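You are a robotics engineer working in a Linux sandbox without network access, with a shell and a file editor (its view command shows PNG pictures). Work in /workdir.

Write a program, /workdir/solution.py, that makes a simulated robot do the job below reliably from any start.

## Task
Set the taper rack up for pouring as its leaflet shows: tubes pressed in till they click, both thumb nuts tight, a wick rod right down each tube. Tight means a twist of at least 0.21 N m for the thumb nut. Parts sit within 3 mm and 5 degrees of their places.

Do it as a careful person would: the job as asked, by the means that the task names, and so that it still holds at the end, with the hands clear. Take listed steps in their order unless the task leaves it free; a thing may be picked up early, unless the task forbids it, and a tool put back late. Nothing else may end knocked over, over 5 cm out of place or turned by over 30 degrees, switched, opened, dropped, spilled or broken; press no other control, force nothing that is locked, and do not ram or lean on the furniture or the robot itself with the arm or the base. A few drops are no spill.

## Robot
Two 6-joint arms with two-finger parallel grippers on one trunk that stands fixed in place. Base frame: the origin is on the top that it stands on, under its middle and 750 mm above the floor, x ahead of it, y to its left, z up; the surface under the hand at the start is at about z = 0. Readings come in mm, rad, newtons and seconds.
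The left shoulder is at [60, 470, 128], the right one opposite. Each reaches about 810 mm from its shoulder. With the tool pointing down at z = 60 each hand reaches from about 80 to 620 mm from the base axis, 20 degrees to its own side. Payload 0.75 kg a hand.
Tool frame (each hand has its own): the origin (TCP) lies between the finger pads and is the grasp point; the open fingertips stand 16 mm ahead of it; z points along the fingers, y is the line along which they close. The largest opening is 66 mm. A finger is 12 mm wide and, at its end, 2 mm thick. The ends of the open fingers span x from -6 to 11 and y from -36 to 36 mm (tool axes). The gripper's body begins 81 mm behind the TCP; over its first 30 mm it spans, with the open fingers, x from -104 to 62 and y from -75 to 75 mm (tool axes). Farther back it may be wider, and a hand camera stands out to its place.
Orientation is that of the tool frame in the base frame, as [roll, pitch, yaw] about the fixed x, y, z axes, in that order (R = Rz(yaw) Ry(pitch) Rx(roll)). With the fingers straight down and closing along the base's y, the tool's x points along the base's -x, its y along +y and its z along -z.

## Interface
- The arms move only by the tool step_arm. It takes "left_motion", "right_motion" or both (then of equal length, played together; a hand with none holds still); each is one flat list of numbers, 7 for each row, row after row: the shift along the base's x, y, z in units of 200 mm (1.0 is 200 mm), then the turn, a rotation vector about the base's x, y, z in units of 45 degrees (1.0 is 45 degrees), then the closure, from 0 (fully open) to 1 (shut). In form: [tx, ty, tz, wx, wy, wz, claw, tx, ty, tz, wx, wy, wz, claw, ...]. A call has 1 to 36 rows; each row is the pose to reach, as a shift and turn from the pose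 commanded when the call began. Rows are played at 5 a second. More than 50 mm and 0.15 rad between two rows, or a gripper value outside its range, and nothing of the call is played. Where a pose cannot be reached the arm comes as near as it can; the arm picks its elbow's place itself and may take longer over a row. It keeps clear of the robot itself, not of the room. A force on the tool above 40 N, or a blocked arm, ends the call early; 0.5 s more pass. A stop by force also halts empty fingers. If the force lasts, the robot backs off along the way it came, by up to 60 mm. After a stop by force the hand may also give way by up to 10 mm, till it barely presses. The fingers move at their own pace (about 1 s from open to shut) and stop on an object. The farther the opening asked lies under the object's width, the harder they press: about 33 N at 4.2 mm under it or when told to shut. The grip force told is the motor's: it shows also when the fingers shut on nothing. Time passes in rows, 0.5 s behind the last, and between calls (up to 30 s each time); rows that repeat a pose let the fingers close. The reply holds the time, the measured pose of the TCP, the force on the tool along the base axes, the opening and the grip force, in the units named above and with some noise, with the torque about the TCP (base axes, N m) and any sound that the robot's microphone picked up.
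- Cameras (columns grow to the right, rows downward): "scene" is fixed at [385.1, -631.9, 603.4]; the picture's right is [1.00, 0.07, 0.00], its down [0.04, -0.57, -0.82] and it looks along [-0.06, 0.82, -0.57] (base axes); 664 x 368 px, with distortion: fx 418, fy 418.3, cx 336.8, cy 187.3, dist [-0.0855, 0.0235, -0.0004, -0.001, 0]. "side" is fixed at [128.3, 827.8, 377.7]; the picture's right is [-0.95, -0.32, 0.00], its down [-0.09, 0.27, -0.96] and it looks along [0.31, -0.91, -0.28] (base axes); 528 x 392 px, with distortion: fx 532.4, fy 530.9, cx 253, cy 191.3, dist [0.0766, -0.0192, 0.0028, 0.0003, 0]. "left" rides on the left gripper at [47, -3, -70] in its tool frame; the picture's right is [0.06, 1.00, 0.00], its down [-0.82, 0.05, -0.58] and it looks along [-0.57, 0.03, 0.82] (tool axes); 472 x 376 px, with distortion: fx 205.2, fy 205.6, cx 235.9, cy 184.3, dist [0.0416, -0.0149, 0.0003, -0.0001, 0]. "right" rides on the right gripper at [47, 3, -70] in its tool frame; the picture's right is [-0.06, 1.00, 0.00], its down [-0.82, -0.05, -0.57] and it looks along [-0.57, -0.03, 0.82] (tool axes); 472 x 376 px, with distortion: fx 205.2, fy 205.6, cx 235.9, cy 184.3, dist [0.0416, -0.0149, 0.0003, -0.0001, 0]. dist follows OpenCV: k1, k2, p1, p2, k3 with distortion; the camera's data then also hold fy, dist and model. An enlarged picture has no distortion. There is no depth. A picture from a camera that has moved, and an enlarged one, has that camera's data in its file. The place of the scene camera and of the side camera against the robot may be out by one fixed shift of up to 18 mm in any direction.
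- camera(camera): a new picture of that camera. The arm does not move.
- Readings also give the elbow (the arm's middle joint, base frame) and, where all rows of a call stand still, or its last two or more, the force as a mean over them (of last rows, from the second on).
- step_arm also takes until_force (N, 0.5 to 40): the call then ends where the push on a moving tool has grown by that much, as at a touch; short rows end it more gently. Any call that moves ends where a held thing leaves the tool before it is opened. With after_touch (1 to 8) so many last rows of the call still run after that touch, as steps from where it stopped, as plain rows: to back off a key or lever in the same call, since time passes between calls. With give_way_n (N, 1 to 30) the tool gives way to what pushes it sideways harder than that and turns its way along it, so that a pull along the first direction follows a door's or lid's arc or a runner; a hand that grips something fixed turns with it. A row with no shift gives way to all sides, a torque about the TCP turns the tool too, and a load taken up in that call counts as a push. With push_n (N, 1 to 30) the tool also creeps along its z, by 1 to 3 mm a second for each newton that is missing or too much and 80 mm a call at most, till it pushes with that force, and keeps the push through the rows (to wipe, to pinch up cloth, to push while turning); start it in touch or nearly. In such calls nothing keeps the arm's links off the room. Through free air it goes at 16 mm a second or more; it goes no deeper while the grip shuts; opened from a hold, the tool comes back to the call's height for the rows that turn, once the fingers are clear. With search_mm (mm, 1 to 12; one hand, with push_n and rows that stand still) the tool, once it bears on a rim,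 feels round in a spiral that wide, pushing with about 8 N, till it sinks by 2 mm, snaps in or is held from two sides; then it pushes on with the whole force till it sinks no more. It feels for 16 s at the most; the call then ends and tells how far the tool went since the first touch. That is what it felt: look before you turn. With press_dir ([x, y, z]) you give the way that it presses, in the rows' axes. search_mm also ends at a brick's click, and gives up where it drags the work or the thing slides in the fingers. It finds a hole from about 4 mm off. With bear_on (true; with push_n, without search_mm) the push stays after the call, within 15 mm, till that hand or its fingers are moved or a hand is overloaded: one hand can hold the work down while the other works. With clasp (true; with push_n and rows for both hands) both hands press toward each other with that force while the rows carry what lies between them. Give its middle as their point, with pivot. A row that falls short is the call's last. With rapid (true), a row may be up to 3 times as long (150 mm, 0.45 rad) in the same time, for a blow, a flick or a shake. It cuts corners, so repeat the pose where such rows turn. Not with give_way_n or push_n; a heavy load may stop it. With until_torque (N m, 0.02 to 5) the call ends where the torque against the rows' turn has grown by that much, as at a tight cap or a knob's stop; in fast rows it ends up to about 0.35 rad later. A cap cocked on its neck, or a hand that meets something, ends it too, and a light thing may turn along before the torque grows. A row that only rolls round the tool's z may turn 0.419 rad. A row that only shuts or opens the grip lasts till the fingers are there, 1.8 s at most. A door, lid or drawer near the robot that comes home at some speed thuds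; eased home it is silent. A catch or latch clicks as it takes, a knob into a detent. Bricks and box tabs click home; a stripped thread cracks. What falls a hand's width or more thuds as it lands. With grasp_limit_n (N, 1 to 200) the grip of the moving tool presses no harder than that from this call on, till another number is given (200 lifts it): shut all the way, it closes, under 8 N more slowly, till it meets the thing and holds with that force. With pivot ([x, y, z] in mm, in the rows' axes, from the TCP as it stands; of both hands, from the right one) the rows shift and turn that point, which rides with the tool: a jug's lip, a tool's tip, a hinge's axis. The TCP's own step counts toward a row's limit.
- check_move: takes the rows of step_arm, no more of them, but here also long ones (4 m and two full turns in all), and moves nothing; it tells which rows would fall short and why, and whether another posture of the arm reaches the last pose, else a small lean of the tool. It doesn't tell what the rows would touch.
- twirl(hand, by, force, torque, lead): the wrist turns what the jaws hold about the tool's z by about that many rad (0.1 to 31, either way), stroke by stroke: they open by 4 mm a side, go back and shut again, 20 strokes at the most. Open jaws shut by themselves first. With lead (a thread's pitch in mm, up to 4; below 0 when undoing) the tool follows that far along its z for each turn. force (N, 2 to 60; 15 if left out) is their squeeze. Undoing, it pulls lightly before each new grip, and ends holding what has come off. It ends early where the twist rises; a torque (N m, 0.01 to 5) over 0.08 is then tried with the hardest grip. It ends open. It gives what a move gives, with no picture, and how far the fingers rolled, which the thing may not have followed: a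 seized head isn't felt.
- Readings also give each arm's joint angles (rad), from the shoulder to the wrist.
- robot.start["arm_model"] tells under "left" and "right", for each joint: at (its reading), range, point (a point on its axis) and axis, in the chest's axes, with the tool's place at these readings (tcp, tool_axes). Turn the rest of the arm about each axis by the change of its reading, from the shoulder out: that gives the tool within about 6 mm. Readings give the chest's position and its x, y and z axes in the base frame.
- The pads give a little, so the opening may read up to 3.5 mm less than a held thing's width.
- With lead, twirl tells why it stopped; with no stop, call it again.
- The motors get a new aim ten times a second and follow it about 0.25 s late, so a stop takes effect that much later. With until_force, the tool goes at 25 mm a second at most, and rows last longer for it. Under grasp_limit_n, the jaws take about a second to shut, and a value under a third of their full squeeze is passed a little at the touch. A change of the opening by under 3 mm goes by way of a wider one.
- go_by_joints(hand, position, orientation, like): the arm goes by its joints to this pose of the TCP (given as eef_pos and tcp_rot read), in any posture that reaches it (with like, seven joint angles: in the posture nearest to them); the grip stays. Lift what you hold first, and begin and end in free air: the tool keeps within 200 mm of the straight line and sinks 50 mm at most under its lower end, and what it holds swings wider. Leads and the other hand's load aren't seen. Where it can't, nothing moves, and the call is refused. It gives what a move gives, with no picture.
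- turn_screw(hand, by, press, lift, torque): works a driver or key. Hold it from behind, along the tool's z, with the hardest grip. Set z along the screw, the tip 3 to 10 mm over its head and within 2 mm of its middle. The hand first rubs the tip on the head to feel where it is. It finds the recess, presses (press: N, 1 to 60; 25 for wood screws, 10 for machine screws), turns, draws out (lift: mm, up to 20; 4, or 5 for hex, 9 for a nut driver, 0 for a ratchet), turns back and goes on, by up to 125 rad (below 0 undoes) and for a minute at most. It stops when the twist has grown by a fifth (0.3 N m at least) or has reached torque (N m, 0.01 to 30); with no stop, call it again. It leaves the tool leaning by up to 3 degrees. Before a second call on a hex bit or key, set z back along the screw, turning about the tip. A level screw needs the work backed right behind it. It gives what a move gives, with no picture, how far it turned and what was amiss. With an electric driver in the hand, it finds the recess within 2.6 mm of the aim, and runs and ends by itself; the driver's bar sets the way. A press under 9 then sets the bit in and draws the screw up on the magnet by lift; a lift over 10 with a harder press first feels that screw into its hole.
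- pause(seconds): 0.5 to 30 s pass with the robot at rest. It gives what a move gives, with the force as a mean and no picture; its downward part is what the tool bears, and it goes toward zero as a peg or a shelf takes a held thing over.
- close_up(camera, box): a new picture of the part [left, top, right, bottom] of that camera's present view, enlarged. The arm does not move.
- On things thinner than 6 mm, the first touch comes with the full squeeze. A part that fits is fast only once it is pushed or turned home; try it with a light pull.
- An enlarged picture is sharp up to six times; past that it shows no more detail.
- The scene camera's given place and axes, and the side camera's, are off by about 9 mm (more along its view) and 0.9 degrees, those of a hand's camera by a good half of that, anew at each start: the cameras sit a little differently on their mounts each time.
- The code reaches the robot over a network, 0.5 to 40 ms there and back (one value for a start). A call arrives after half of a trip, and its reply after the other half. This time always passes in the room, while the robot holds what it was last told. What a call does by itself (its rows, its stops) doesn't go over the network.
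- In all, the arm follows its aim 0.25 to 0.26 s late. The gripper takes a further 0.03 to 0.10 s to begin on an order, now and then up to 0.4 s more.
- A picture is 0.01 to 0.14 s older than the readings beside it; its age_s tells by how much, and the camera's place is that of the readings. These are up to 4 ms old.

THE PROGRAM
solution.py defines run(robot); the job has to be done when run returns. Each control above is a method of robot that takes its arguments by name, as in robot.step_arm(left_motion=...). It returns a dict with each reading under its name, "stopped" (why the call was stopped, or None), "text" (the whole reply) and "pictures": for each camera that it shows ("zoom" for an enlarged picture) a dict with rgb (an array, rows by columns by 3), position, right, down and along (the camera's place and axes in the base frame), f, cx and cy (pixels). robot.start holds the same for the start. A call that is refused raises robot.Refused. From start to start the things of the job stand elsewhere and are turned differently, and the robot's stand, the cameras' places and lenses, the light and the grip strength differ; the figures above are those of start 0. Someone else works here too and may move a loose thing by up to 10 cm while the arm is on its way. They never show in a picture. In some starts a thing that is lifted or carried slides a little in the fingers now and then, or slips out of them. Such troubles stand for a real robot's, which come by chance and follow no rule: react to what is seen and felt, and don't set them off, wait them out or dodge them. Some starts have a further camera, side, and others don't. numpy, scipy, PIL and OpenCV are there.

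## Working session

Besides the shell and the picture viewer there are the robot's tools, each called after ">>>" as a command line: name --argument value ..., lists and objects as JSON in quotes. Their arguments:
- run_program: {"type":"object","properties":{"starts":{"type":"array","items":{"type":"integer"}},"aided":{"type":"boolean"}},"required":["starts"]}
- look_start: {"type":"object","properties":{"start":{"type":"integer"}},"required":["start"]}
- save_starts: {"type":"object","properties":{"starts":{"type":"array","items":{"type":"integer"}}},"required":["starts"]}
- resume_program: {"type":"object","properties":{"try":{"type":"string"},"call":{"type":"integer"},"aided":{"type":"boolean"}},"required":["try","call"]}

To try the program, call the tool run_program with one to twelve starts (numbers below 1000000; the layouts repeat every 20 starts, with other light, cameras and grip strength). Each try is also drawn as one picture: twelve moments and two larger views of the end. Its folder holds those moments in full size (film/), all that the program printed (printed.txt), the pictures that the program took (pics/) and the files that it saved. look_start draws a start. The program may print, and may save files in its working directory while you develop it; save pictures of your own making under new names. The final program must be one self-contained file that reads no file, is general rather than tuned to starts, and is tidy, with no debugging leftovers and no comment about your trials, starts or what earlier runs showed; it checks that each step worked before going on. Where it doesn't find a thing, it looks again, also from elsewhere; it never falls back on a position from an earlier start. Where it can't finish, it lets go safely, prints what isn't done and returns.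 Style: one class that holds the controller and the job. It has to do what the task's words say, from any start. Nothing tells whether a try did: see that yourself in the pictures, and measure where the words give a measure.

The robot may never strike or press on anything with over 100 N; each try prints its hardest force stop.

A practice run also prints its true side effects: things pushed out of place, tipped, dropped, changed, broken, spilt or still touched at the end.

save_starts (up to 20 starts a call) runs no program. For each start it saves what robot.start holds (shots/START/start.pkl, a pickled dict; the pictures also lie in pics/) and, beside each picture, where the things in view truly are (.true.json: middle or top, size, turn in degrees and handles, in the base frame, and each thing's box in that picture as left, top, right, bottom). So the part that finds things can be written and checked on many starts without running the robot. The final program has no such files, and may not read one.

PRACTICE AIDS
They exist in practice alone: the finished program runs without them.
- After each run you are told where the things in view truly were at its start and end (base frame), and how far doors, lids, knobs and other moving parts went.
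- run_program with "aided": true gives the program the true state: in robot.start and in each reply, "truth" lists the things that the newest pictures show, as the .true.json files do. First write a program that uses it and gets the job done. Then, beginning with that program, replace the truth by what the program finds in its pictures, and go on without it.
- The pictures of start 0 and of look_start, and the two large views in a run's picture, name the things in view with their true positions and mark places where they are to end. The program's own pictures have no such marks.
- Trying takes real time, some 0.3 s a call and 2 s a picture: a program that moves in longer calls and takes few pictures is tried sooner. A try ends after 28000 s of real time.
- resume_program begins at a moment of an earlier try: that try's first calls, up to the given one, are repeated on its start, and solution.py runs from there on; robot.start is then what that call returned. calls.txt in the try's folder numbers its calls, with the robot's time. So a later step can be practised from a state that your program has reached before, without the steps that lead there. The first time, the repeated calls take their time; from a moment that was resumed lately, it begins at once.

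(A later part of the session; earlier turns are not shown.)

```bash
cd /workdir; cat src/7more.py; cat src/7zrun.py
```

```text
    # Tubes and rods: taken from their block, or from where they have fallen

    def plan_pick(self, arm, part, places, tilt):
        """Cost, number and tool pose of the handiest of these upright parts, for a tool at this tilt."""
        plans = []
        for k, where in enumerate(places):
            poses = self.around(arm, carry(where, UP * part.holds[0]), [tilt])
            cost, goal = self.best_pose(arm, poses, part.gaps[0], self.obstacles(axis=where[:3, 3]), 590, 40)
            plans.append((cost + reach(arm, where[:3, 3]) / 200, k, goal))
        return min(plans, key=lambda plan: plan[0])

    def plan_hole(self, arm, part, holes, tilt, hold):
        """Cost, x and tool pose for letting go, at one of the holes, of a part held at this tilt and height."""
        plans, points = [], self.obstacles()
        for x in holes:
            poses = self.around(arm, carry(self.where(self.rack), (x, 0, part.level + hold)), [tilt], part.span)
            cost, goal = self.best_pose(arm, poses, part.gaps[1], points, part.most, part.headroom)
            plans.append((cost + 3 * (x != holes[0]), x, goal))
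        return min(plans, key=lambda plan: plan[0])

    def plan_fetch(self, block, x):
        """The arm and the tilt for bringing a part from its block to a hole."""
        part, best = block.part, (np.inf, self.nearest_arm(self.where(block)[:3, 3]), block.part.tilts[0])
        places = [self.where(block) @ pose(slot) for slot in block.filled or block.slots]
        for arm, tilt in itertools.product(self.arms, part.tilts):
            cost = self.plan_hole(arm, part, [x], tilt, part.holds[0])[0]
            if cost < best[0]:
                best = min(best, (cost + self.plan_pick(arm, part, places, tilt)[0], arm, tilt), key=lambda plan: plan[0])
        return best[1:]

    def retrieve(self, part, holes, last):
        """Takes up a fallen part so that it can go into one of the holes, if need be after laying it in the open.
        Unless it is the last, it is left for later if it is hard to find or to get at."""
        hold = part.holds[:2][-1]
        choices = {arm.hand: [(self.plan_hole(arm, part, holes, tilt, hold)[0], tilt, hold) for tilt in part.tilts]
                   for arm in self.arms}
        for _ in range(3):
            where = self.seek(part, last)
            if where is None:
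                return False
            cost, goal, arm = min(((*self.plan_grip(arm, part, where, choices[arm.hand]), arm) for arm in self.arms),
                                  key=lambda plan: plan[0])
            if cost < 10:
                self.pick_up(arm, part, where, goal)
                return True
            cost, goal, arm = self.plan_shift(part, where)
            if goal is None or cost > 10 and not last:
                return False
            self.pick_up(arm, part, where, goal)
            taker = min(self.arms, key=lambda arm: choices[arm.hand][-1][0])
            self.lay_down(arm, taker, (part.tilts[-1], hold))
        return False

    def fetch(self, block, holes):
        part, (arm, tilt) = block.part, self.plan_fetch(block, holes[0])
        found = self.standing(block, self.inspect(arm, block))[:len(holes)]
        if len(found) == len(holes):
            self.lost.pop(part.name, None)
        if len(found) in (0, len(holes)) or part.name in self.lost:
            block.filled = [slot for slot, _ in found]
        if (part.name in self.lost or not found) and self.retrieve(part, holes, not found):
            return
        if not found:
            raise RuntimeError(f'no further {part.name} is to be had')
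        _, k, pick = self.plan_pick(arm, part, [where for _, where in found], tilt)
        if pick is None:
            raise RuntimeError(f'the {block.name} is out of reach')
        others = [slot for slot in block.filled if slot != found[k][0]]
        block.filled = others
        try:
            self.grasp(arm, pick, part.gaps[0], part, found[k][1])
        finally:
            block.filled = others if arm.load else others + [found[k][0]]
        self.lift(arm, 45)

    def take(self, block, done):
        """Sees to it that a hand holds a tube or rod; returns the arm, a hole that is not done and the pose for it."""
        arm = self.nearest_arm(self.where(block)[:3, 3])
        holes = sorted(set(HOLES) - set(done), key=lambda x: -reach(arm, carry(self.where(self.rack), (x, 0, 0))))
        if not self.carrier():
            self.fetch(block, holes)
        arm = self.carrier()
        if arm.load.source is None or arm.load.tries:
            self.check_lean(arm)
        _, x, goal = self.plan_hole(arm, block.part, holes, lean_of(arm.load.held) / DEG, inv(arm.load.held)[2, 3])
        if goal is None:
            self.put_back(arm)
            raise RuntimeError(f'the rack is out of reach with the {block.part.name} held like this')
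        return arm, x, goal

    def fell_home(self, part, done, check):
        """Tells whether a part that has been lost has fallen into one of its places that are not done."""
        if part.name not in self.lost or self.carrier():
            return False
        arm = self.nearest_arm(self.rack.pose[:3, 3])
        self.inspect(arm, self.rack)
        if any(not arm.load and check(arm, x) for x in HOLES if x not in done):
            del self.lost[part.name]
        return part.name not in self.lost

    # Tubes

    def check_tube(self, arm, x):
        """Tells whether a tube stands in the hole at x; press_tubes sees to its click."""
        if self.check_seat(arm, TUBE, x, TUBE_TOP + 2, about(TUBE.tip, spread((2, 2, 0.01), (0.7, 0.7, 2)))) is None:
            return False
        self.tubes_in.append(x)
        self.add_to_rack(TUBE, x, TUBE_TOP)
        return True

    def set_tube(self):
        if self.fell_home(TUBE, self.tubes_in, self.check_tube):
            return
        if not self.carrier():
            self.swing_rack()
        arm, x, goal = self.take(self.tube_block, self.tubes_in)
        seat, ahead = self.where(self.rack) @ pose((x, 0, BASE_TOP)), unit(goal[:3, 0] * (-1, -1, 0))
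        over = leaned(arm, self.upright(arm, goal, raised(seat, 28)), self.tip(arm))
        backs = np.linspace(0, 2 * max(0, lean_of(arm.load.held) / DEG - 25), 4)
        view = self.best_pose(arm, [(-back / 20, pose(-back * ahead) @ over) for back in backs], 22, self.obstacles(), 600)[1]
        self.fly(arm, over if view is None else view, until_force=10)
        shots = self.look_at_rack(arm, carry(seat, surface([box((-50, -50, 0), (50, 50, 0)), drum(0, 0, 0, 125, 12)])))
        self.check_load(arm, shots, spread((3, 3, 0.01), (2, 2, 6)))
        seat, latched = pose(ahead * (0, 0, 2.5, -2.5, 5, -5)[arm.load.tries % 6]) @ self.on_rack(x, BASE_TOP), self.latched
        if np.linalg.norm((carry(self.tool(arm), self.tip(arm)) - seat[:3, 3])[:2]) > 12:
            self.travel(arm, leaned(arm, self.upright(arm, goal, raised(seat, 20)), self.tip(arm)), 10, until_force=10)
        self.settle(arm, self.upright(arm, goal, raised(seat, 4)), self.tip(arm))
        arm.load.tries += 1
        for depth, force in ((26, 9), (8, 12)):
            self.sink(arm, depth, force)
            if self.latched > latched:
                self.tubes_in.append(x)
                self.add_to_rack(TUBE, x, TUBE_TOP)
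                return self.release(arm, TUBE.gaps[1])
        raise RuntimeError('the tube does not click in')

    def press_tubes(self):
        """Presses on the tubes, by their rim or their rod, till as many clicks as tubes have been heard to hold."""
        tips = np.array([3.0, 0.0, 16.0])
        for x in list(dict.fromkeys(self.rods_in[::-1] + self.tubes_in[::-1])) * 2:
            if self.latched >= len(self.tubes_in):
                return
            top, gap = (ROD_TOP, 2) if x in self.rods_in else (TUBE_TOP, 13)
            arm = self.nearest_arm(self.on_rack(x, 0)[:3, 3])
            self.inspect(arm, self.rack)
            point = self.on_rack(x, top + 3)[:3, 3]
            poses = [(cost, goal @ pose(-tips)) for cost, goal in self.around(arm, point, range(0, 31, 3), 90)]
            goal = self.best_pose(arm, poses, gap, self.obstacles(axis=point), 590, 12)[1]
            if goal is None:
                raise RuntimeError('a tube is out of reach')
            arm.claw = 1 - gap / 66
            self.fly(arm, leaned(arm, raised(goal, 25), tips))
            self.settle(arm, raised(goal, 9), tips)
            self.sink(arm, 24, 11)
            self.lift(arm, 40)
        if self.latched < len(self.tubes_in):
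            raise RuntimeError('a tube that stands loose does not click in')

    # Trough

    def plan_ends(self, arm, where, held):
        """Cost and tool pose for a trough that lies like this in the fingers to be there, either way round."""
        poses = self.facing(arm, [where @ flat(0, 0, yaw) @ inv(held) for yaw in (0, np.pi)])
        high = where[2, 3] > 50
        return self.best_pose(arm, poses, 60, self.obstacles(but=self.trough) - 50 * UP * high, 580, 45 * high)

    def plan_trough(self, arms, where):
        """The arm and its pose for taking the trough from there, such that it can also set it on the rack."""
        plans = []
        for arm, tilt in itertools.product(arms, (0, 8, 16, 24)):
            held = inv(pose((0, 0, 21), tool_axes(0, tilt * DEG)))
            cost, pick = self.plan_ends(arm, where, held)
            plans.append((cost + self.plan_ends(arm, raised(self.where(self.rack), SHOULDER_TOP), held)[0] + tilt / 30, arm, pick))
        cost, arm, pick = min(plans, key=lambda plan: plan[0])
        if np.isinf(cost):
            raise RuntimeError('the trough is out of reach')
        return arm, pick

    def take_trough(self, arm, where):
        self.grasp(arm, self.plan_trough([arm], where)[1], 62, TROUGH, where, self.trough)
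        self.trough.pose = None
        self.lift(arm, 45)

    def check_trough(self, arm):
        """Tells whether the trough lies on the posts' shoulders; one that sits higher on the rack is taken up again."""
        where = self.check_seat(arm, TROUGH, 0, SHOULDER_TOP, spread((3, 4, 1.5), (3, 3, 8)))
        if where is None:
            return False
        off = carry(inv(self.on_rack(0, SHOULDER_TOP)) @ where, [(x, 0, 0) for x in POSTS]) - np.outer(POSTS, (1, 0, 0))
        if np.abs(off).max() > 3:
            self.take_trough(arm, where)
            return False
        self.add_to_rack(TROUGH, 0, SHOULDER_TOP)
        self.trough_on, self.rack.focus = True, 80
        return True

    def set_trough(self):
        trough = self.trough
        if trough.pose is None and not self.carrier():
            arm = self.nearest_arm(self.rack.pose[:3, 3])
            self.view(arm, self.on_rack(0, SHOULDER_TOP)[:3, 3], 220, bearing(arm, self.rack.pose[:3, 3]))
            if self.check_trough(arm):
                return
            if not arm.load:
                self.suppose(trough, (*self.lost.pop('trough', self.rack.pose[:3, 3])[:2], 0), (50, 50, 1))
                self.inspect(self.nearest_arm(self.where(trough)[:3, 3]), trough)
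        if not self.carrier():
            arm = self.plan_trough(self.arms, self.where(trough))[0]
            self.inspect(arm, trough)
            self.take_trough(arm, trough.pose)
        arm, ends = self.carrier(), [(x, 0, 0) for x in POSTS]
        self.check_load(arm, self.inspect(arm, self.rack)[:1], spread((0.5, 3, 0.5), (2, 0.5, 2)))
        held, seat = arm.load.held, self.on_rack(0, SHOULDER_TOP)
        goals = self.facing(arm, [seat @ flat(0, 0, yaw) @ inv(held) for yaw in (0, np.pi)])
        goal = self.best_pose(arm, goals, 60, self.obstacles() - 50 * UP, 605, 30)[1]
        if goal is None:
            self.put_back(arm)
            raise RuntimeError('the rack is out of reach with the trough held like this')
        self.fly(arm, raised(goal, 36))
        self.settle(arm, raised(goal, 27), carry(held, ends), 0.6)
        self.sink(arm, 18, 6)
        if carry(inv(seat) @ self.tool(arm) @ held, ends)[:, 2].max() > 14:
            raise RuntimeError('the trough does not go down over the studs')
        self.release(arm, 62)
        if not self.check_trough(arm):
            raise RuntimeError('the trough does not lie on the posts')

    # Thumb nuts

    def plan_nut(self, arm, nut, tilts):
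        poses = self.around(arm, carry(nut.pose, (0, 0, 20.5)), tilts)
        return self.best_pose(arm, poses, 42, self.obstacles(but=nut), 595, 20)

    def take_nut(self, arm, nut, tilts):
        self.inspect(arm, nut)
        goal = self.plan_nut(arm, nut, tilts)[1]
        if goal is None:
            raise RuntimeError('a nut is out of reach')
        self.grasp(arm, goal, 42, NUT, nut.pose, nut)
        nut.pose = None
        self.lift(arm, 45)

    def note_nut(self, where):
        nut = next(nut for nut in self.nuts if nut.pose is None)
        self.suppose(nut, (*where[:2, 3], 0), (4, 4, 0.1))
        nut.pose = self.where(nut)
        self.lost.pop('nut', None)
        return nut

    def right_nut(self, taker, last):
        """Finds a fallen nut and, grip by grip, stands it upright on the table."""
        for _ in range(6):
            where = self.seek(NUT, last)
            if where is None:
                return
            if where[2, 2] > 0.97 and abs(where[2, 3]) < 5:
                self.note_nut(where)
                return
            _, goal, arm = self.plan_shift(NUT, where)
            if goal is None:
                return
            self.pick_up(arm, NUT, where, goal)
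            if where[2, 2] < -0.5:
                self.lay_down(arm, arm, (50, NUT.holds[0]))
            else:
                self.lay_down(arm, taker)

    def fetch_nut(self, arm):
        """Takes a nut straight from above; one that cannot be had like that is first set down in the open."""
        known = sum(nut.pose is not None for nut in self.nuts)
        if known + len(self.nuts_on) < len(POSTS) and ('nut' in self.lost or not known):
            self.right_nut(arm, not known)
        rated = [(self.plan_nut(arm, nut, [0])[0], reach(arm, nut.pose[:3, 3]), nut) for nut in self.nuts if nut.pose is not None]
        if not rated:
            raise RuntimeError('no further nut is to be had')
        cost, _, nut = min(rated, key=lambda entry: 1000 * (entry[0] > 4) + entry[1])
        if cost > 4:
            tilts = range(0, 31, 10)
            helper = min(self.arms, key=lambda helper: self.plan_nut(helper, nut, tilts)[0])
            self.take_nut(helper, nut, tilts)
            nut = self.note_nut(self.lay_down(helper, arm))
        self.take_nut(arm, nut, [0])

    def face_stud(self, arm, x):
        """Looks at a stud from close by; returns the hand's axes for the work on it, and the shots."""
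        top = carry(self.where(self.rack), (x, 0, STUD_TOP))
        azimuth = bearing(arm, top) + wrap(heading(self.where(self.rack)[:3, 1]) - bearing(arm, top), np.pi)
        self.view(arm, top, 150, azimuth)
        self.take_aim(arm)
        return tool_axes(azimuth), self.look_at_rack(arm, top + surface([box((-40, -40, -12), (40, 40, -12))]))

    def true_up(self, x, seen):
        """Puts a stud's estimate on the axis that was seen: the trough's play skews the fit of the whole rack."""
        self.rack.pose = pose((seen - self.on_rack(x, STUD_TOP))[:3, 3] * (1, 1, 0)) @ self.rack.pose

    def over_stud(self, arm, x, z):
        return carry(inv(self.on_rack(x, z)) @ self.tool(arm), self.tip(arm))[2]

    def start_nut(self, arm, x):
        """Puts a nut on the plain end of a stud; returns the height of its underside."""
        axes, shots = self.face_stud(arm, x)
        cov = spread((0.3, 0.3, 0.01), (1, 1, 0.2))
        seen, share = self.spot(stud_shape(), self.on_rack(x, STUD_TOP), [cov], shots[::-1], self.rack)
        if share > 0.55:
            self.true_up(x, seen)
        self.check_load(arm, [self.shoot_load(arm)], spread((2, 2, 0.01), 2))
        aside = np.array([(0, 0, 0), (0, 0, 0), (1, 0, 0), (-1, 0, 0), (0, 1, 0), (0, -1, 0)][arm.load.tries % 6])
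        goal = self.upright(arm, pose(axes=axes), pose(axes @ aside) @ self.on_rack(x, STUD_TOP))
        if goal[2, 2] > -np.cos(8 * DEG):
            self.lay_down(arm, arm)
            raise RuntimeError('the nut has swung in the fingers')
        try:
            self.travel(arm, leaned(arm, raised(goal, 14), self.tip(arm), 600), 10)
            self.settle(arm, raised(goal, 4), self.tip(arm), 0.6)
            arm.load.tries += 1
            self.sink(arm, 14, 6, 0.8)
        finally:
            if not arm.load:  # a nut that slips out here may land on the stud; resume_nut looks for it there
                self.nuts_on.append(x)
        height = self.over_stud(arm, x, STUD_TOP)
        if height > -2.2:
            raise RuntimeError('the nut does not go on its stud')
        if height < -8:
            self.lift(arm, 35)
            self.lay_down(arm, arm)
            raise RuntimeError('the nut meets no thread')
        self.nuts_on.append(x)
        if abs(self.tip(arm)[0]) > 2:  # turning a nut that is off the wrist's axis would pull it off the stud
            self.release(arm, 42)
            return self.resume_nut(arm, x)
        arm.load = None
        return STUD_TOP - 4

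    def resume_nut(self, arm, x, aside=0.0):
        """Brings the open fingers round a nut that is on its stud, that far along the tool's x from the wrist's
        axis; returns the height of its underside."""
        axes = self.face_stud(arm, x)[0]
        where = self.check_seat(arm, NUT, x, PLATE_TOP + 3, spread((2, 2, 0.01), (1, 1, 5)))
        if where is None:
            self.nuts_on.remove(x)
            self.lost['nut'] = self.on_rack(x, 0)[:3, 3]
            raise RuntimeError('the nut is no longer on its stud')
        bottom = max(PLATE_TOP, carry(inv(self.rack.pose), where[:3, 3])[2])
        self.true_up(x, where @ pose(10 * UP))
        goal, arm.claw = pose(self.on_rack(x, bottom + 20.5)[:3, 3] - aside * axes[:, 0], axes), 1 - 46 / 66
        self.travel(arm, leaned(arm, raised(goal, 25), self.tip(arm), 600), 10)
        self.travel(arm, goal, 6, until_force=10)
        self.settle(arm, goal, self.tip(arm), 0.6)
        return bottom

    def wrist_room(self, arm, way):
        """How far the last joint can still turn clockwise (way 1) or back (way -1), with that sign."""
        return 2.8 * way - np.sign(arm.axes[ROLL] @ arm.tool[:3, 2]) * self.angles(arm)[ROLL]

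    def check_nut_grip(self, arm):
        if not 23.5 < self.sense(arm, 'finger_gap') < 31:
            raise RuntimeError('the nut is not between the fingers')

    def stroke(self, arm, angle, pace, force, twist):
        """Grips a nut with that force and turns it on; tells whether that twist has stopped the turn."""
        self.jaws(arm, 0, grasp_limit_n=force)
        self.check_nut_grip(arm)
        stopped = self.roll(arm, angle, pace, until_torque=twist)['stopped']
        self.check_nut_grip(arm)
        self.jaws(arm, 42)
        return bool(stopped)

    def run_down(self, arm, x, bottom):
        """Spins a nut down with a light grip, stroke by stroke, till it meets the trough."""
        while True:
            angle = self.wrist_room(arm, 1)
            stopped = self.stroke(arm, angle, 0.41, 10, 0.1 if bottom < PLATE_TOP + 2 else 0.3)
            bottom -= angle * PITCH / (2 * np.pi)
            if stopped or bottom < PLATE_TOP - 1.5:
                return self.lift(arm, 45)
            self.roll(arm, self.wrist_room(arm, -1), 0.41)
            above = self.over_stud(arm, x, max(bottom - 0.5, PLATE_TOP) + 4.5)
            self.step(arm, [np.r_[np.zeros(5), -np.clip(above, -1.0, 2.2)]])

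    def tighten(self, arm, x):
        """Short strokes with the full grip and the nut in the middle of the pads, till it has borne a twist over the
        one asked for. A weak grip slips before the first marks are reached, but takes the nut a little further."""
        for mark in TWIST_MARKS:
            if self.resume_nut(arm, x, PAD_MIDDLE) > PLATE_TOP + 2.5:
                raise RuntimeError('the nut is not yet down on the trough')
            self.relax(arm)
            tight = self.stroke(arm, 0.8, 0.28, 200, mark)
            self.lift(arm, 45)
            if tight:
                return
        raise RuntimeError('the nut does not get tight')

    def set_nut(self):
        free = set(self.nuts_on if len(self.nuts_on) > len(self.nuts_tight) else POSTS) - set(self.nuts_tight)
        x = min(free, key=lambda x: reach(self.left, carry(self.where(self.rack), (x, 0, 0))))
        arm = self.nearest_arm(carry(self.where(self.rack), (x, 0, 0)))
        if self.carrier() and not arm.load:
            self.lay_down(self.carrier(), arm)
        if x not in self.nuts_on and not arm.load:
            self.fetch_nut(arm)
        self.run_down(arm, x, self.resume_nut(arm, x) if x in self.nuts_on else self.start_nut(arm, x))
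        self.tighten(arm, x)
        where = self.check_seat(arm, NUT, x, PLATE_TOP, spread((1, 1, 0.01), (1, 1, 5)))
        if where is None or carry(inv(self.rack.pose), where[:3, 3])[2] > PLATE_TOP + 2.5:
            raise RuntimeError('the nut does not sit on the trough')
        self.nuts_tight.append(x)
        self.add_to_rack(NUT, x, PLATE_TOP)

    # Wick rods

    def check_rod(self, arm, x):
        """Tells whether a rod is right down the tube at x; one that stands higher is drawn out again."""
        where = self.check_seat(arm, ROD, x, ROD_TOP, spread((2, 2, 0.01), (2.5, 2.5, 7)))
        if where is None:
            return False
        if carry(inv(self.rack.pose), where[:3, 3])[2] < ROD_TOP + 6:
            self.rods_in.append(x)
            self.add_to_rack(ROD, x, ROD_TOP)
            return True
        pick = min((self.plan_pick(arm, ROD, [where], tilt) for tilt in ROD.tilts), key=lambda plan: plan[0])[2]
        if pick is not None:
            self.grasp(arm, pick, ROD.gaps[1], ROD, where)
            arm.load.source = None
            self.lift(arm, 90)
        return False

    def set_rod(self):
        if self.fell_home(ROD, self.rods_in, self.check_rod):
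            return
        arm, x, goal = self.take(self.rod_block, self.rods_in)
        tilt = min(lean_of(arm.load.held), 35 * DEG)
        self.view(arm, carry(self.where(self.rack), (x, 0, TUBE_TOP)), 185 / np.cos(tilt + 0.2), heading(goal[:3, 2]), tilt)
        self.check_load(arm, [self.look_at_rack(arm)[0], self.shoot_load(arm)], spread((0.6, 0.6, 0.01), (1, 1, 3)), 0)
        goal, held = self.upright(arm, goal, self.on_rack(x, TUBE_TOP)), arm.load.held
        path = [leaned(arm, raised(goal, z), carry(held, (0, 0, -ROD_LENGTH - 0.7 * min(z, 0))), 572)
                for z in np.linspace(14, ROD.level - ROD_LENGTH - TUBE_TOP, 19)]
        self.fly(arm, leaned(arm, raised(path[0], 18), self.tip(arm)))
        self.settle(arm, path[0], self.tip(arm), 1.0)
        arm.load.tries += 1
        if not self.descend(arm, path, 8):
            raise RuntimeError('the rod met something on the way down')
        self.release(arm, ROD.gaps[1])
        if lean_of(held) > 42 * DEG:
            self.inspect(arm, self.rack)
        if not self.check_rod(arm, x):
            self.lost['rod'] = self.on_rack(x, 0)[:3, 3]
            raise RuntimeError('the rod is not down its tube')

    # The job

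    def recover(self):
        """Frees fingers that hold nothing of their own accord, and takes the hands up and away from the mast."""
        for arm in self.arms:
            if not arm.load and not arm.parked and self.sense(arm, 'finger_gap') > 3:
                self.jaws(arm, self.sense(arm, 'finger_gap') + 12, grasp_limit_n=200)
            self.rise(arm)
            if np.linalg.norm(self.tool(arm)[:2, 3]) < 200:
                self.travel(arm, leaned(arm, pose((90, 0, 0)) @ self.tool(arm)))

    def persist(self, step, tries=8):
        for attempt in range(1, tries + 1):
            try:
                if attempt > 1:
                    self.recover()
                return step()
            except (RuntimeError, np.linalg.LinAlgError) as mishap:
                if attempt == tries:
                    raise RuntimeError(str(mishap)) from mishap
                print(f'Trying again: {mishap}.')

    def finish(self):
        if self.carrier():
            self.put_back(self.carrier())
        for arm in self.arms:
            self.park(arm)

    def run(self):
        try:
            self.persist(self.survey, 3)
            for step, count in ((self.set_tube, 4), (self.set_trough, 1), (self.set_nut, 2), (self.set_rod, 4)):
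                for _ in range(count):
                    self.persist(step)
                    self.persist(self.press_tubes, 3)
        except RuntimeError as mishap:
            print(f'Giving up: {mishap}.')
        try:
            self.recover()
            self.persist(self.finish, 3)
        except RuntimeError as mishap:
            print(f'The hands are not parked: {mishap}.')
        missing = {'tubes to click in': len(HOLES) - min(self.latched, len(self.tubes_in)),
                   'trough to put on': 1 - self.trough_on, 'nuts to tighten': len(POSTS) - len(self.nuts_tight),
                   'rods to put in': len(HOLES) - len(self.rods_in)}
        left = ', '.join(f'{count} {what}' for what, count in missing.items() if count)
        print(f'Not done: {left}.' if left else 'The rack is set up.')
```

```bash
cd /workdir; cat src/3shapes.py src/4find.py; cat src/8dev.py x_a.py x_drop.py; cat p1.py
```

```text
# The parts, each in its own frame: z up, from the table for things that stand, from the top for tubes and rods.

HOLES, POSTS, SLOTS = (-60, -20, 20, 60), (-115, 115), ((-28, -28), (-28, 28), (28, 28), (28, -28))
BASE_TOP, SHOULDER_TOP, TUBE_TOP, STUD_TOP = 20.0, 98.0, 105.2, 118.0
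PLATE_TOP, ROD_TOP, TUBE_LENGTH, ROD_LENGTH, PITCH = 106.0, 138.0, 96.0, 126.0, 1.25


def finger_shape(gap):
    edges = []
    for side in (-1, 1):
        outer, near, far = np.array([[8.28, gap / 2 + 1.61, 16], [8.28, gap / 2, 16], [-1.65, gap / 2, 16]])
        corners = np.array([outer + (7.8, 18, -40), outer, near, far, far + (-23.7, 6.6, -65)]) * (1, side, 1)
        edges += [line(corners[0], corners[1], 2), line(corners[2], corners[3], 1.5), line(corners[3], corners[4], 2.5)]
    return edges, []


def finger_mask(shot, mount, gap):
    hull = np.array([[8.3, 1.6, 16], [8.3, 0, 16], [-1.7, 0, 16], [-27, 7, -55], [18, 26, -35], [24, 40, -45],
                     [10, 70, -70], [-27, 50, -80], [-27, 7, -80]]) + (0, gap / 2, 0)
    mask, lens = np.zeros(shot['rgb'].shape[:2], np.uint8), {key: shot[key] for key in ('f', 'cx', 'cy')}
    for side in (-1, 1):
        corners = carry(inv(mount), hull * (1, side, 1))
        corners[:, 2] = np.maximum(corners[:, 2], 5)
        cv2.fillConvexPoly(mask, cv2.convexHull(np.round(pixels(lens, corners)).astype(np.int32)), 1)
    return cv2.dilate(mask, np.ones((7, 7))) > 0


def rack_shape():
    edges = frame(135, 30, 2) + frame(134.8, 29.9, 19.6) + [ring(x, 0, 19.85, 8.05) for x in HOLES]
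    solids = [box((-134.3, -29.3, 2), (134.3, 29.3, 19.6))]
    for x in POSTS:
        edges += [flanks(x, 0, 24, 96, 7.9), ring(x, 0, 19.9, 7.9, 16), ring(x, 0, 97.8, 7.9),
                  flanks(x, 0, 100, 116, 3.9, 3), ring(x, 0, STUD_TOP, 2.9, 12)]
        solids += [drum(x, 0, BASE_TOP, 97.8, 7.9), drum(x, 0, SHOULDER_TOP, 116.5, 3.9)]
    return edges, solids


def stud_shape():
    return [flanks(0, 0, -11, -2, 3.9, 1.5), ring(0, 0, 0, 2.9)], [drum(0, 0, -12, -1.5, 3.9)]


def trough_shape():
    def rim(half_x, half_y, z):
        return ([line((i * half_x, -20, z), (i * half_x, 20, z)) for i in (-1, 1)]
                + [line((-72, j * half_y, z), (72, j * half_y, z)) for j in (-1, 1)])

    edges = frame(130, 24.8, 0) + rim(78.7, 24.8, 19.6) + rim(76.3, 22.35, 19.6) + rim(76.3, 22.35, 7.6)
    edges += rim(78.7, 24.8, 7.6)[:2] + [ring(x, 0, 7.6, 12) for x in HOLES] + [ring(x, 0, 7.6, 4.8) for x in POSTS]
    solids = [box((-130, -24.8, 0), (130, 24.8, 7.6))]
    for i in (-1, 1):
        edges += [line((i * 130, -24.8, 7.6), (i * 130, 24.8, 7.6))]
        edges += [line((i * 130, j * 24.8, 7.6), (i * 80, j * 24.8, 7.6)) for j in (-1, 1)]
        solids += [box((-78.7, i * 23.6 - 1.25, 0), (78.7, i * 23.6 + 1.25, 19.6)),
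                   box((i * 77.5 - 1.25, -24.8, 0), (i * 77.5 + 1.25, 24.8, 19.6))]
    return edges, solids


def block_shape(height):
    return slab(50, 50, 0, height, 4), [box((-50, -50, 0), (50, 50, height))]


def tube_shape():
    edges = [flanks(0, 0, -84, -2, 10.95, 4), ring(0, 0, 0, 8.5), ring(0, 0, -0.5, 10.8), ring(0, 0, -85, 10.9),
             flanks(0, 0, -94, -86, 7.3, 2), ring(0, 0, -TUBE_LENGTH, 5.5, 16)]
    return edges, [drum(0, 0, -85, 0, 10.95), drum(0, 0, -TUBE_LENGTH, -85, 6.5)]


def rod_shape():
    edges = [flanks(0, 0, -16, -2, 5.9, 1.5), ring(0, 0, 0, 4.5), ring(0, 0, -1.7, 5.9), ring(0, 0, -17.6, 5.9),
             flanks(0, 0, -36, -19, 1.5, 3), flanks(0, 0, -123, -56, 1.5, 5)]
    return edges, [drum(0, 0, -17.6, -1.7, 5.9), drum(0, 0, -48, -37, 7), drum(0, 0, -ROD_LENGTH, -18, 1.5)]


def nut_shape():
    head = [ring(0, 0, 16, 13.05, 36), ring(0, 0, 16, 4.3), flanks(0, 0, 6, 15, 13.7, 2), ring(0, 0, 5.8, 13.9, 36)]
    collar = [ring(0, 0, 5, 13.1, 36), ring(0, 0, 4.3, 9.1), flanks(0, 0, 0, 4.3, 9.1, 2), ring(0, 0, 0, 9.1)]
    solids = [drum(0, 0, 5.8, 15.3, 13.6), drum(0, 0, 5, 5.8, 13.1), drum(0, 0, 0, 5, 9.1)]
    return head + collar + [ring(0, 0, 0, 5.2)], solids


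def round_part(name, shape, width, profile, skin, holds, **more):
    """profile: (z, radius) from the part's top to its tip; skin: (y, z) of spots that show its colour;
    holds: heights at which it can be gripped, the usual one first."""
    return SimpleNamespace(name=name, shape=shape, width=width, profile=np.array(profile, float), holds=holds,
                           tip=UP * profile[-1][0], middle=UP * (profile[0][0] + profile[-1][0]) / 2,
                           skin=np.array([(0, side * y, z) for y, z in skin for side in (-1, 1)], float), **more)


# For tubes and rods also: the height of the top when let go in the rack, the room needed above that, the arm's
# longest stretch there, the tool's tilts and side turn in degrees, and the jaws' opening in the block and the rack.
TUBE = round_part('tube', tube_shape(), 22, [(0, 11), (-85, 11), (-86, 7), (-TUBE_LENGTH, 6)],
                  [(5, -45), (5, -15), (5, -75)], (-15, -26, -42, -58, -74),
                  level=TUBE_TOP, headroom=30, most=580, tilts=range(0, 56, 5), span=90, gaps=(40, 30))
ROD = round_part('rod', rod_shape(), 12, [(0, 6), (-50, 6), (-ROD_LENGTH, 1.5)],
                 [(2, -9), (2, -4), (2, -14), (3, -40), (3, -45)], (-9,),
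                 level=163.0, headroom=65, most=610, tilts=range(15, 56, 5), span=40, gaps=(26, 26))
NUT = round_part('nut', nut_shape(), 27.8, [(16, 13.7), (5.6, 13.7), (4.4, 9), (0, 9)], [(9, 10), (12, 7), (12, 15), (7.5, 1)], (10.3,))
TROUGH = SimpleNamespace(name='trough', shape=trough_shape(), width=49.6, tip=0 * UP)


def underside(part, where):
    """The height of a round part's lowest point."""
    return (carry(where, part.profile[:, :1] * UP)[:, 2] - part.profile[:, 1] * np.hypot(*where[:2, 2])).min()


def joined(shape, part, place, with_edges=True):
    """A shape with a part added at a place."""
    place = np.array(place, float)
    edges = [(edge[0], edge[1] + place, edge[2]) if edge[0] == 'fixed'
             else (edge[0], edge[1] + place[:2], edge[2], edge[3] + place[2]) for edge in part[0] if with_edges]
    solids = [(kind, low + place, high + (place if kind == 'box' else UP * place)) for kind, low, high in part[1]]
    return shape[0] + edges, shape[1] + solids


def surface(solids):
    """Points on the solids, dense enough to test the hand against."""
    points = []
    for kind, low, high in solids:
        if kind == 'drum':
            points += [ring(*low[:2], z, high[0], 12)[1] for z in np.arange(high[2], low[2], -12)]
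        else:
            x, y = np.meshgrid(*(np.linspace(a, b, int((b - a) / 8) + 2) for a, b in zip(low[:2], high[:2])))
            points.append(np.c_[x.ravel(), y.ravel(), np.full(x.size, high[2])])
    return np.vstack(points)


def robot_surface(arms):
    """Points on the robot's mast, which leans back, and on the feet of its arms."""
    mast = [drum(-10, 0, 40, 70, 60)] + [drum(8 - 0.3 * z, 0, z - 1, z, 45) for z in range(90, 400, 25)]
    return surface(mast + [drum(*arm.shoulder[:2], z - 1, z, 100 if z < 20 else 60) for arm in arms for z in range(12, 140, 25)])


def on_leaflet(spots):
    """Points of the leaning leaflet, from their place (to the left, up) on its sheet; the origin is amid its foot."""
    return np.asarray(spots) @ np.array([[0, 1, 0], [0.454, 0, 0.891]])


def clearance(tool, gap, points):
    """Least distance from the gripper at this pose to the points; below zero where one lies inside it."""
    x, y, z = carry(inv(tool), points).T
    back, y = 16 - z, np.abs(y)
    finger = [np.maximum(x - 9 - 0.2 * back, -0.94 * (x + 3 + 0.37 * back)),
              np.maximum(0.9 * (y - gap / 2 - 2 - 0.5 * back), gap / 2 - y), np.maximum(-back, back - 97)]
    body = [np.abs(x + 21) - 83, y - 75, z + 81]
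    camera = [np.abs(x - 52) - 22, y - 25, z + 56]
    sides = np.array([finger, body, camera])
    return (np.linalg.norm(np.maximum(sides, 0), axis=1) + np.minimum(sides.max(1), 0)).min(initial=99)


def hand_corners(tool):
    """The corners of the gripper's body and of its camera."""
    return carry(tool, [(-104, -75, -81), (-104, 75, -81), (62, -75, -81), (62, 75, -81), (74, 0, -56)])


def footprint_gap(thing, where, points):
    """Level distance from a thing's outline to each point."""
    return np.linalg.norm(np.maximum(np.abs(carry(inv(where), points)[:, :2]) - thing.size[:2], 0), axis=1)


# First sight of a thing: a patch of its colour and size in a top view of the table.

def likeness(name, colours):
    """How much colours, relative to the table's, look like the thing's."""
    red, green, blue = np.moveaxis(colours, -1, 0)
    light = (red + green + blue) / 3 + 0.02
    reddish, warm = np.clip((red - green) / light * 4 - 1.4, 0, 1), (red - blue) / light * 6
    greenish = np.clip((green - np.maximum(red, blue)) / light * 6 - 0.6, 0, 1)
    woody = np.clip(warm - 0.6, 0, 1) * (1 - reddish)
    return {'trough': reddish, 'rod': greenish, 'rack': np.clip((0.65 - light) * 5, 0, 1) * np.clip(2 - warm, 0, 1),
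            'ink': np.clip((0.8 - green) * 3, 0, 1),
            'tube': np.clip((light - 0.45) * 5, 0, 1) * np.clip(2.4 - warm, 0, 1) * (1 - greenish),
            'nut': np.clip(np.maximum((green - blue) / light * 5 - 1.6, (light - 1.15) * 5), 0, 1)}.get(name, woody)


def patch_scores(top, shown, cell, thing):
    """How well a rectangle of the thing's colour fits at each cell, and at which yaw."""
    like = (likeness(thing.name, top / np.median(top[shown], 0)) * shown).astype(np.float32)
    half_x, half_y, _ = thing.size
    span = int(np.hypot(half_x + 20, half_y + 20) / cell)
    u, v = np.meshgrid(*2 * [np.arange(-span, span + 1) * cell])
    yaws, scores = np.arange(0, thing.period, 6 * DEG), []
    for yaw in yaws:
        cos, sin = np.cos(yaw), np.sin(yaw)
        out = np.maximum(np.abs(u * cos + v * sin) - half_x, np.abs(v * cos - u * sin) - half_y)
        inner, outer = out < 0, (out > 5) & (out < 18)
        scores.append(cv2.filter2D(like, -1, inner / inner.sum() - outer / outer.sum(), borderType=cv2.BORDER_CONSTANT))
    return np.max(scores, 0), yaws[np.argmax(scores, 0)]


def disc_scores(top, shown, cell):
    """How well an even, brassy or glaring disc with a dark hole, on bare table, fits at each cell."""
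    colour = np.log(top + 10)
    face, round_it = (np.array([np.roll(colour, np.round(at[:2] / cell).astype(int), (0, 1))
                                for at in ring(0, 0, 0, radius, 12)[1]]) for radius in (9, 26))
    middle, ground = face.mean(0), np.median(round_it, 0)
    contrast = np.linalg.norm(ground - middle, axis=2)
    uneven = sum(np.sort(np.linalg.norm(a - b, axis=3), 0)[8] for a, b in ((face, middle), (round_it, ground)))
    cast = ground - np.median(colour[shown], 0)
    strange = 2 * np.ptp(cast, axis=2) + np.abs(cast.mean(2)) / 2
    hole, tint = (middle - colour).mean(2), (middle - ground) @ (0.6, 0.5, -1)
    score = np.clip(hole * 4, 0, 1) * np.clip(tint * 10 + 0.8, 0, 1) * contrast / (contrast + 2 * uneven + 0.05)
    return score * shown / (1 + strange ** 2), 0 * score


def sightings(shot, camera, thing):
    """Likely places of a thing in a shot, as (score, x, y, yaw)."""
    cell, found = 2 if thing.name == 'nut' else 4, []
    x, y = np.meshgrid(np.arange(20, 560, cell), np.arange(-400, 540, cell))
    points = carry(inv(camera), np.c_[x.ravel(), y.ravel(), np.full(x.size, thing.size[2])])
    shown = in_view(shot, points, 1).reshape(x.shape)
    if shown.mean() < 0.01:
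        return found
    top = cv2.remap(shot['image'], pixels(shot, points).reshape(*x.shape, 2).astype(np.float32), None, cv2.INTER_LINEAR)
    score, yaw = disc_scores(top, shown, cell) if thing.name == 'nut' else patch_scores(top, shown, cell, thing)
    while score.max() > 0.2 and len(found) < 4:
        at = np.unravel_index(score.argmax(), score.shape)
        found.append((score[at], x[at], y[at], yaw[at]))
        score[np.hypot(x - x[at], y - y[at]) < sum(thing.size[:2])] = 0
    return found


def leaflet_pose(shots, known=None):
    """Where the leaflet stands, from the black and red bars in its drawings; the known pose if they do not show."""
    bars = [((185, 184), (118, 173), -18, 0), ((-15, 217), (-85, 205), 19, 1), ((75, 98), (-28, 80), 23, 1),
            ((80, 58), (-32, 41), -21, 0), ((-68, 57), (-187, 57), -20, 1), ((-68, 73), (-187, 73), 20, 1)]
    ink = np.vstack([np.linspace(a, b, 5) for a, b, _, _ in bars])
    to_paper, red = np.repeat([bar[2:] for bar in bars], 5, 0).T
    spots = on_leaflet(np.array([ink, ink + np.outer(to_paper, (0, 1))]))

    def rate(places, yaw):
        total = 0
        for shot in shots:
            points = carry(flat(0, 0, yaw), spots)[:, None] + places[:, None]
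            dark, blank = colour_at(shot, 'ink', points)
            total += np.nan_to_num((dark - blank) * (1 - np.abs(colour_at(shot, 'trough', points[0]) - red))).mean(1)
        return total.max() / len(shots), places[total.argmax()], yaw

    place, yaw = (np.array([520, 0, 0]), 0) if known is None else (known[:3, 3], heading(known[:3, 0]))
    for depth, width, swing in [(160, 360, 12)] * (known is None) + [(28, 30, 4)]:
        places = place + list(itertools.product(np.linspace(-depth, depth, 33), np.linspace(-width, width, 41), [0]))
        score, place, yaw = max((rate(places, yaw + off * DEG) for off in np.linspace(-swing, swing, 7)), key=lambda fit: fit[0])
    return flat(*place[:2], yaw) if score > 0.25 else known


# A part that has fallen: a search, in shots from two sides, among the ways in which it can rest on what is known.

def height_under(points, bodies):
    """The top of the known solids at each point's x and y; bodies are pairs of solids and their pose."""
    heights = np.zeros(points.shape[:-1])
    for solids, where in bodies:
        own = carry(inv(where), points)[..., :2]
        for kind, low, high in solids:
            inside = (((own - low[:2]) ** 2).sum(-1) < (high[0] - 1) ** 2 if kind == 'drum'
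                      else ((own > low[:2] + 1) & (own < high[:2] - 1)).all(-1))
            heights = np.maximum(heights, inside * high[2])
    return heights


def colour_at(shot, name, points):
    """The likeness to a thing of what a shot shows at points of the base frame; nan where they are out of view."""
    if name not in shot:
        like = likeness(name, shot['image'] / np.median(shot['image'][~shot['mask']], 0))
        shot[name] = np.pad(np.where(shot['mask'], np.nan, like), 1, constant_values=np.nan)
    at = np.clip((pixels(shot, carry(inv(shot['camera']), points)) + 1.5).astype(int), 0, np.array(shot[name].shape[::-1]) - 1)
    return shot[name][at[..., 1], at[..., 0]]


def shows_colour(shot, part, where):
    return np.nan_to_num(colour_at(shot, part.name, carry(where, part.skin[:6]))).mean() > 0.4


def resemblance(part, places, axes, shot, blur):
    """How well a shot shows the part with its origin at these places and its z along these axes."""
    sight = unit(shot['camera'][:3, 3] - places - axes * part.middle[2])
    rise = (sight * axes).sum(1)
    facing = unit(sight - rise[:, None] * axes)
    frames = np.stack([facing, np.cross(axes, facing), axes], 1)
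    outlines = []
    for angle in np.arange(-80, 81, 20) * DEG:
        eye = part.middle + 250 * np.array([np.cos(angle), 0, np.sin(angle)])
        points, tangents, _ = visible_edges(part.shape, pose(-eye))
        keep = np.linspace(0, len(points) - 1, 20 + 60 // blur).astype(int)
        outlines.append([points[keep], points[keep] + tangents[keep]])
    outlines = np.array(outlines)[np.clip(np.round(np.arcsin(rise * 0.999) / (20 * DEG)).astype(int) + 4, 0, 8)]
    spots = pixels(shot, carry(inv(shot['camera']), outlines @ frames[:, None] + places[:, None, None]))
    layer = np.round(heading((spots[:, 1] - spots[:, 0]).T).T * 8 / np.pi + 4).astype(int) % 8
    at = np.clip((spots[:, 0] + 1.5).astype(int), 0, np.array(shot['mask'].shape[::-1]) + 1)
    colour = np.nan_to_num(colour_at(shot, part.name, part.skin @ frames + places[:, None])).mean(1)
    return edge_field(shot, blur)[at[..., 1], at[..., 0], layer].mean(1) * (0.15 + 0.85 * colour)


def resting_poses(part, shots, bodies, centre, radius, rng, count=20000):
    """The likeliest poses of a fallen part within a radius of a point, as (score, pose), best first."""
    anchor, levels = part.skin[0, 2], np.linspace(*part.profile[[-1, 0], 0], 16)
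    heights, radii = levels - anchor, np.interp(levels, *part.profile[::-1].T)

    def rate(draws, blur):
        axes = unit(draws[:, 3:])
        core, lean = draws[:, None, :3] + heights[:, None] * axes[:, None], np.hypot(axes[:, 0], axes[:, 1])
        gaps = core[..., 2] - np.outer(lean, radii) - height_under(core, bodies)
        places = draws[:, :3] - anchor * axes + np.outer(draws[:, 2] - gaps.min(1), UP)
        unpropped = np.minimum(np.abs(gaps[:, :9].min(1) - gaps[:, 9:].min(1)) / 12, np.minimum(lean * 8, 1))
        score = np.mean([resemblance(part, places, axes, shot, blur) for shot in shots], 0)
        absurd = (axes[:, 2] < -0.85) & (part is not NUT) | (gaps.min(1) < -119)
        return score * (1 - 0.2 * unpropped - absurd) * (1 - (draws[:, 2] / 25) ** 2), places, axes

    points = rng.uniform((-radius, -radius, 4), (radius, radius, 130), (20 * count, 3)) + (*centre[:2], 0)
    odds = np.prod([np.nan_to_num(colour_at(shot, part.name, points), nan=0.1) for shot in shots], 0) + 1e-9
    draws = np.c_[rng.choice(points, count, p=odds / odds.sum()) * (1, 1, 0), rng.normal(size=(count, 3))]
    draws[:, 5] *= rng.choice([0, 0.3, 1, 3], count)
    draws = draws[np.argsort(-rate(draws, 3)[0])[:200]]
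    for blur, step in ((3, 4), (3, 4), (3, 3), (2, 3), (2, 2), (2, 2), (1, 1), (1, 1), (1, 0.6), (1, 0.4)):
        draws[:, 3:] = unit(draws[:, 3:])
        shakes = rng.normal(size=(16, len(draws), 6)) * rng.uniform(0, step, (16, len(draws), 1))
        shakes[..., 3:] *= 1.5 / np.ptp(heights)
        shakes[..., :2] += rng.normal(size=(16, len(draws), 1)) * draws[:, 3:5] * step
        shakes[0] = 0
        score, places, axes = rate((draws + shakes).reshape(-1, 6), blur)
        best = score.reshape(16, -1).argmax(0) * len(draws) + np.arange(len(draws))
        best = best[np.argsort(-score[best])[:len(draws) * 7 // 8]]
        draws = (draws + shakes).reshape(-1, 6)[best]
    found = []
    for k in best:
        where = along(places[k], axes[k])
        if all(np.abs(carry(where, part.skin[:, 2:] * UP) - carry(other, part.skin[:, 2:] * UP)).max() > 15
               or axes[k] @ other[:3, 2] < 0 for _, other in found):
            found.append((score[k], where))
    return found


import pickle,time,traceback
np.set_printoptions(precision=2,suppress=True,linewidth=200)
U6=np.r_[[1/DEG]*3,1,1,1]
class Dev(Job):
    def __init__(s,robot,ck=None):
        s.log=[];s.pics=[];s.t0=time.time();s.n=0;s.fits=[];s.quiet=0;s.cnt={}
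        if ck: s.__dict__.update(pickle.loads(ck));s.robot=robot;print('resumed',s.n,robot.start.get('clock'),s.reading['clock'])
        else: Job.__init__(s,robot)
        s.log.append(dict(name='start',kw={},r={k:v for k,v in robot.start.items() if k!='pictures'},n=s.n))
    def say(s,*a):print(f'#{s.n} t{s.reading["clock"]:.0f}',*a)
    def check(s,name):
        s.say('CHECKPOINT',name)
        pickle.dump({k:v for k,v in s.__dict__.items() if k not in('robot','log','pics','fits','t0')},open(f'ck_{name}.pkl','wb'))
    def call(s,name,**kw):
        s.n+=1;r=Job.call(s,name,**kw)
        s.log.append(dict(name=name,kw=kw,r={k:v for k,v in r.items() if k!='pictures'},n=s.n))
        for c,p in r.get('pictures',{}).items():
            s.pics.append(dict(p,hand=kw.get('camera'),n=s.n,tag=getattr(s,'tag',None),r={k:v for k,v in s.reading.items() if k not in('pictures','text')}))
        s.truths(r)
        if r.get('stopped') or r.get('heard'):s.say('  ',name,'STOP',str(r.get('stopped')).split('; the commanded')[0].replace('the force on the tool changed by as much as was asked','until_force'),'HEARD',r.get('heard'))
        return r
    def shoot(s,arm,points=None):
        sh=Job.shoot(s,arm,points);sh['n']=s.n;s.pics[-1].update(mount=arm.mount,camera=s.camera(sh));return sh
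    def fit(s,shape,expected,cov,shots,blockers=()):
        f=Job.fit(s,shape,expected,cov,shots,blockers);s.share=f[1];s.moved=twist_of(inv(expected)@f[0])*U6
        s.fits.append(dict(shape=shape,expected=expected,cov=cov,ns=[x['n'] for x in shots],blockers=blockers,seen=f[0],share=f[1],who=traceback.extract_stack()[-2].name));return f
    def locate(s,thing,shots,*a,**k):
        ok=Job.locate(s,thing,shots,*a,**k);s.say('locate',shots[0]['arm'].hand,thing.name,ok,'%.2f'%s.share,s.state[thing.index]*[1,1,1/DEG],'moved',s.moved);return ok
    def spot(s,*a,**k):
        r=Job.spot(s,*a,**k);s.say('  spot %.2f'%s.share,s.moved);return r
    def check_load(s,arm,*a,**k):
        r=Job.check_load(s,arm,*a,**k);s.say('  load %.2f'%s.share,s.moved,'tip',s.tip(arm),'lean %.1f'%(lean_of(arm.load.held)/DEG));return r
    def check_lean(s,arm):
        a=lean_of(arm.load.held);Job.check_lean(s,arm);W=s.tool(arm)@arm.load.held
        s.say('  lean %.1f -> %.1f'%(a/DEG,lean_of(arm.load.held)/DEG),'centre',carry(W,arm.load.part.middle),'tilt %.1f'%(np.arccos(W[2,2])/DEG))
    def descend(s,arm,path,f):
        r=Job.descend(s,arm,path,f);s.say('  descend',r,apart(path[-1],s.tool(arm))*U6);return r
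    def settle(s,arm,goal,points,*a,**k):
        n=s.n;Job.settle(s,arm,goal,points,*a,**k);s.say('  settle',s.n-n,(carry(s.tool(arm),points)-carry(goal,points)).ravel(),'stretch %.0f tilt %.0f'%(stretch(arm,goal),np.arccos(min(1,-goal[2,2]))/DEG))
    def lift(s,arm,h,*a,**k):
        T=s.tool(arm);Job.lift(s,arm,h,*a,**k);s.say('  lift',h,apart(T,s.tool(arm))*U6,'gap',s.sense(arm,'finger_gap'),'grip',s.sense(arm,'gripper_force'),'F',s.sense(arm,'ft_force'))
    def grasp(s,arm,goal,*a,**k):
        Job.grasp(s,arm,goal,*a,**k);nm=arm.load.part.name;s.cnt[nm]=s.cnt.get(nm,0)+1;s.pending=list(s.drops.get((nm,s.cnt[nm]),()));s.say('  grasp miss',apart(goal,s.tool(arm))*U6,'held',arm.load.held[:3,3])
    def sink(s,arm,*a,**k):
        T=s.tool(arm);r=Job.sink(s,arm,*a,**k);s.say('  sink',a,apart(T,s.tool(arm))[3:],'F',s.sense(arm,'ft_force'),'latched',s.latched);return r
    def true_up(s,x,seen):
        s.stud=x;s.say('  true_up',carry(inv(s.on_rack(x,STUD_TOP)),seen[:3,3]));Job.true_up(s,x,seen)
    def check_nut_grip(s,arm):
        s.say('  over stud',carry(inv(s.on_rack(getattr(s,'stud',115),PLATE_TOP))@s.tool(arm),s.tip(arm)),'gap',s.sense(arm,'finger_gap'),'grip',s.sense(arm,'gripper_force'));Job.check_nut_grip(s,arm)
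    def check_seat(s,arm,part,x,z,cov):
        r=Job.check_seat(s,arm,part,x,z,cov);print('seat',part.name,x,None if r is None else carry(inv(s.on_rack(x,z)),r[:3,3]).round(1));return r
    def scan(s,part,point,*a):
        t=time.time();r=Job.scan(s,part,point,*a);s.say('  scan',part.name,point,a,'%.1fs'%(time.time()-t),*['%.2f %s %s;'%(c,carry(w,part.middle).round(),w[:3,2]) for c,w in r[0][:4]]);return r
    def confirm(s,part,point):
        r=Job.confirm(s,part,point);s.say('  confirm',None if r is None else (carry(r,part.middle),r[:3,2]));return r
    def plan_grip(s,arm,part,where,ch):
        t=time.time();r=Job.plan_grip(s,arm,part,where,ch);s.say('  plan_grip',arm.hand,len(ch),'%.1f'%r[0],None if r[1] is None else ('lean %.0f tilt %.0f'%(lean_of(inv(r[1])@where)/DEG,np.arccos(min(1,-r[1][2,2]))/DEG),(inv(where)@r[1])[:3,3]),'%.1fs'%(time.time()-t));return r
    def set_down(s,arm,goal,*a):
        s.say('  set_down',arm.hand,goal[:3,3],goal[:3,2]);r=Job.set_down(s,arm,goal,*a);s.say('  down at',r[:3,3],r[:3,2]);return r
    drops={};pending=None
    def glide(s,arm,end,pace,**k):
        if arm.load and s.pending:
            s.pending[0]-=1
            if s.pending[0]<0:
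                f=s.pending[1];s.pending=None;a=s.angles(arm);Job.glide(s,arm,a+f*(end-a),pace,**k)
                print('forced drop',arm.load.part.name,s.tool(arm)[:3,3].round());s.jaws(arm,arm.load.part.width+20);s.call('pause',seconds=.5);s.jaws(arm,0)
        return Job.glide(s,arm,end,pace,**k)
    def roll(s,arm,angle,*a,**k):
        r=Job.roll(s,arm,angle,*a,**k)
        if angle>0:s.tell(arm,'stroke %.1f roll %.0f %s'%(angle,np.degrees(s.angles(arm)[5]),[t['yaw'] for t in s.reading.get('truth',[]) if t['name']=='rack base' or t['name']=='thumb nut' and np.linalg.norm(t['centre']-s.read(arm)[:3,3])<40]))
        return r
    def tighten(s,arm,x):
        n=len(s.log);r=Job.tighten(s,arm,x);m=[l['kw']['until_torque'] for l in s.log[n:] if 'until_torque' in l['kw']];print('twist',m[-1:],r);return r
    def persist(s,step,*a,**k):
        def wrapped():
            if step.__name__!='press_tubes' or s.latched<len(s.tubes_in):s.say('=====',step.__name__)
            return step()
        return Job.persist(s,wrapped,*a,**k)
    def truths(s,r):
        for t in r.get('truth',[]):
            k=(t['name'],tuple(t['centre']),t['tilt'])
            if k not in s.__dict__.setdefault('seen_truth',set()):
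                s.seen_truth.add(k)
                if s.n>40:print('      TRUE',t['name'],t['centre'],t['yaw'],t['tilt'],t['foot_top_z'])
    def tell(s,a,tag):
        s.say('  ',tag,'F',s.sense(a,'ft_force'),'M',s.sense(a,'moment'),'gap',s.sense(a,'finger_gap'))
    def true(s,*names):
        for t in s.call('camera',camera='scene').get('truth',[]):
            if t['name'] in names:print('   TRUE',t['name'],t['centre'],t['yaw'],t['tilt'],t['foot_top_z'])
    def save(s):
        for p in s.pics:p['rgb']=cv2.imencode('.png',p['rgb'])[1]
        pickle.dump(s.log,open('log.pkl','wb'));pickle.dump(s.pics,open('pics.pkl','wb'));pickle.dump(s.fits,open('fits.pkl','wb'))
CK=None
def run(robot):
    import io,contextlib
    s=Dev(robot,CK);out=io.StringIO();res='ok'
    with contextlib.redirect_stdout(out):
        try: res=experiment(s) or res
        except Exception as e: print(traceback.format_exc());res=repr(e)
    open('out.txt','w').write(out.getvalue());s.save();print(res,'wall %.0f clock %.0f'%(time.time()-s.t0,s.reading['clock']),'latched',s.latched,*[l for l in out.getvalue().split('\n') if l[:1].isalpha() and not l.startswith('seat')],sep=' | ')
def experiment(s):
    s.run()
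def experiment(s):
    rng=np.random.default_rng(int(abs(s.reading['left_eef_pos'][0]*10+s.reading['right_eef_pos'][1]*100)))
    d=lambda:(int(rng.choice([0,1,2,2,3])),round(rng.uniform(.3,1),2))
    s.drops={('tube',int(rng.integers(1,5))):d(),('nut',int(rng.integers(1,3))):d(),('rod',int(rng.integers(1,5))):d()}
    if rng.random()<.5:s.drops['trough',1]=d()
    print('drops',s.drops);s.run()
import re
def sub(f,a,b):
    s=open(f).read();assert s.count(a)==1,(f,a,s.count(a));open(f,'w').write(s.replace(a,b))
def between(f,a,b,new):
    s=open(f).read();i=s.index(a);j=s.index(b,i) if b else len(s);open(f,'w').write(s[:i]+new+s[j:])
```

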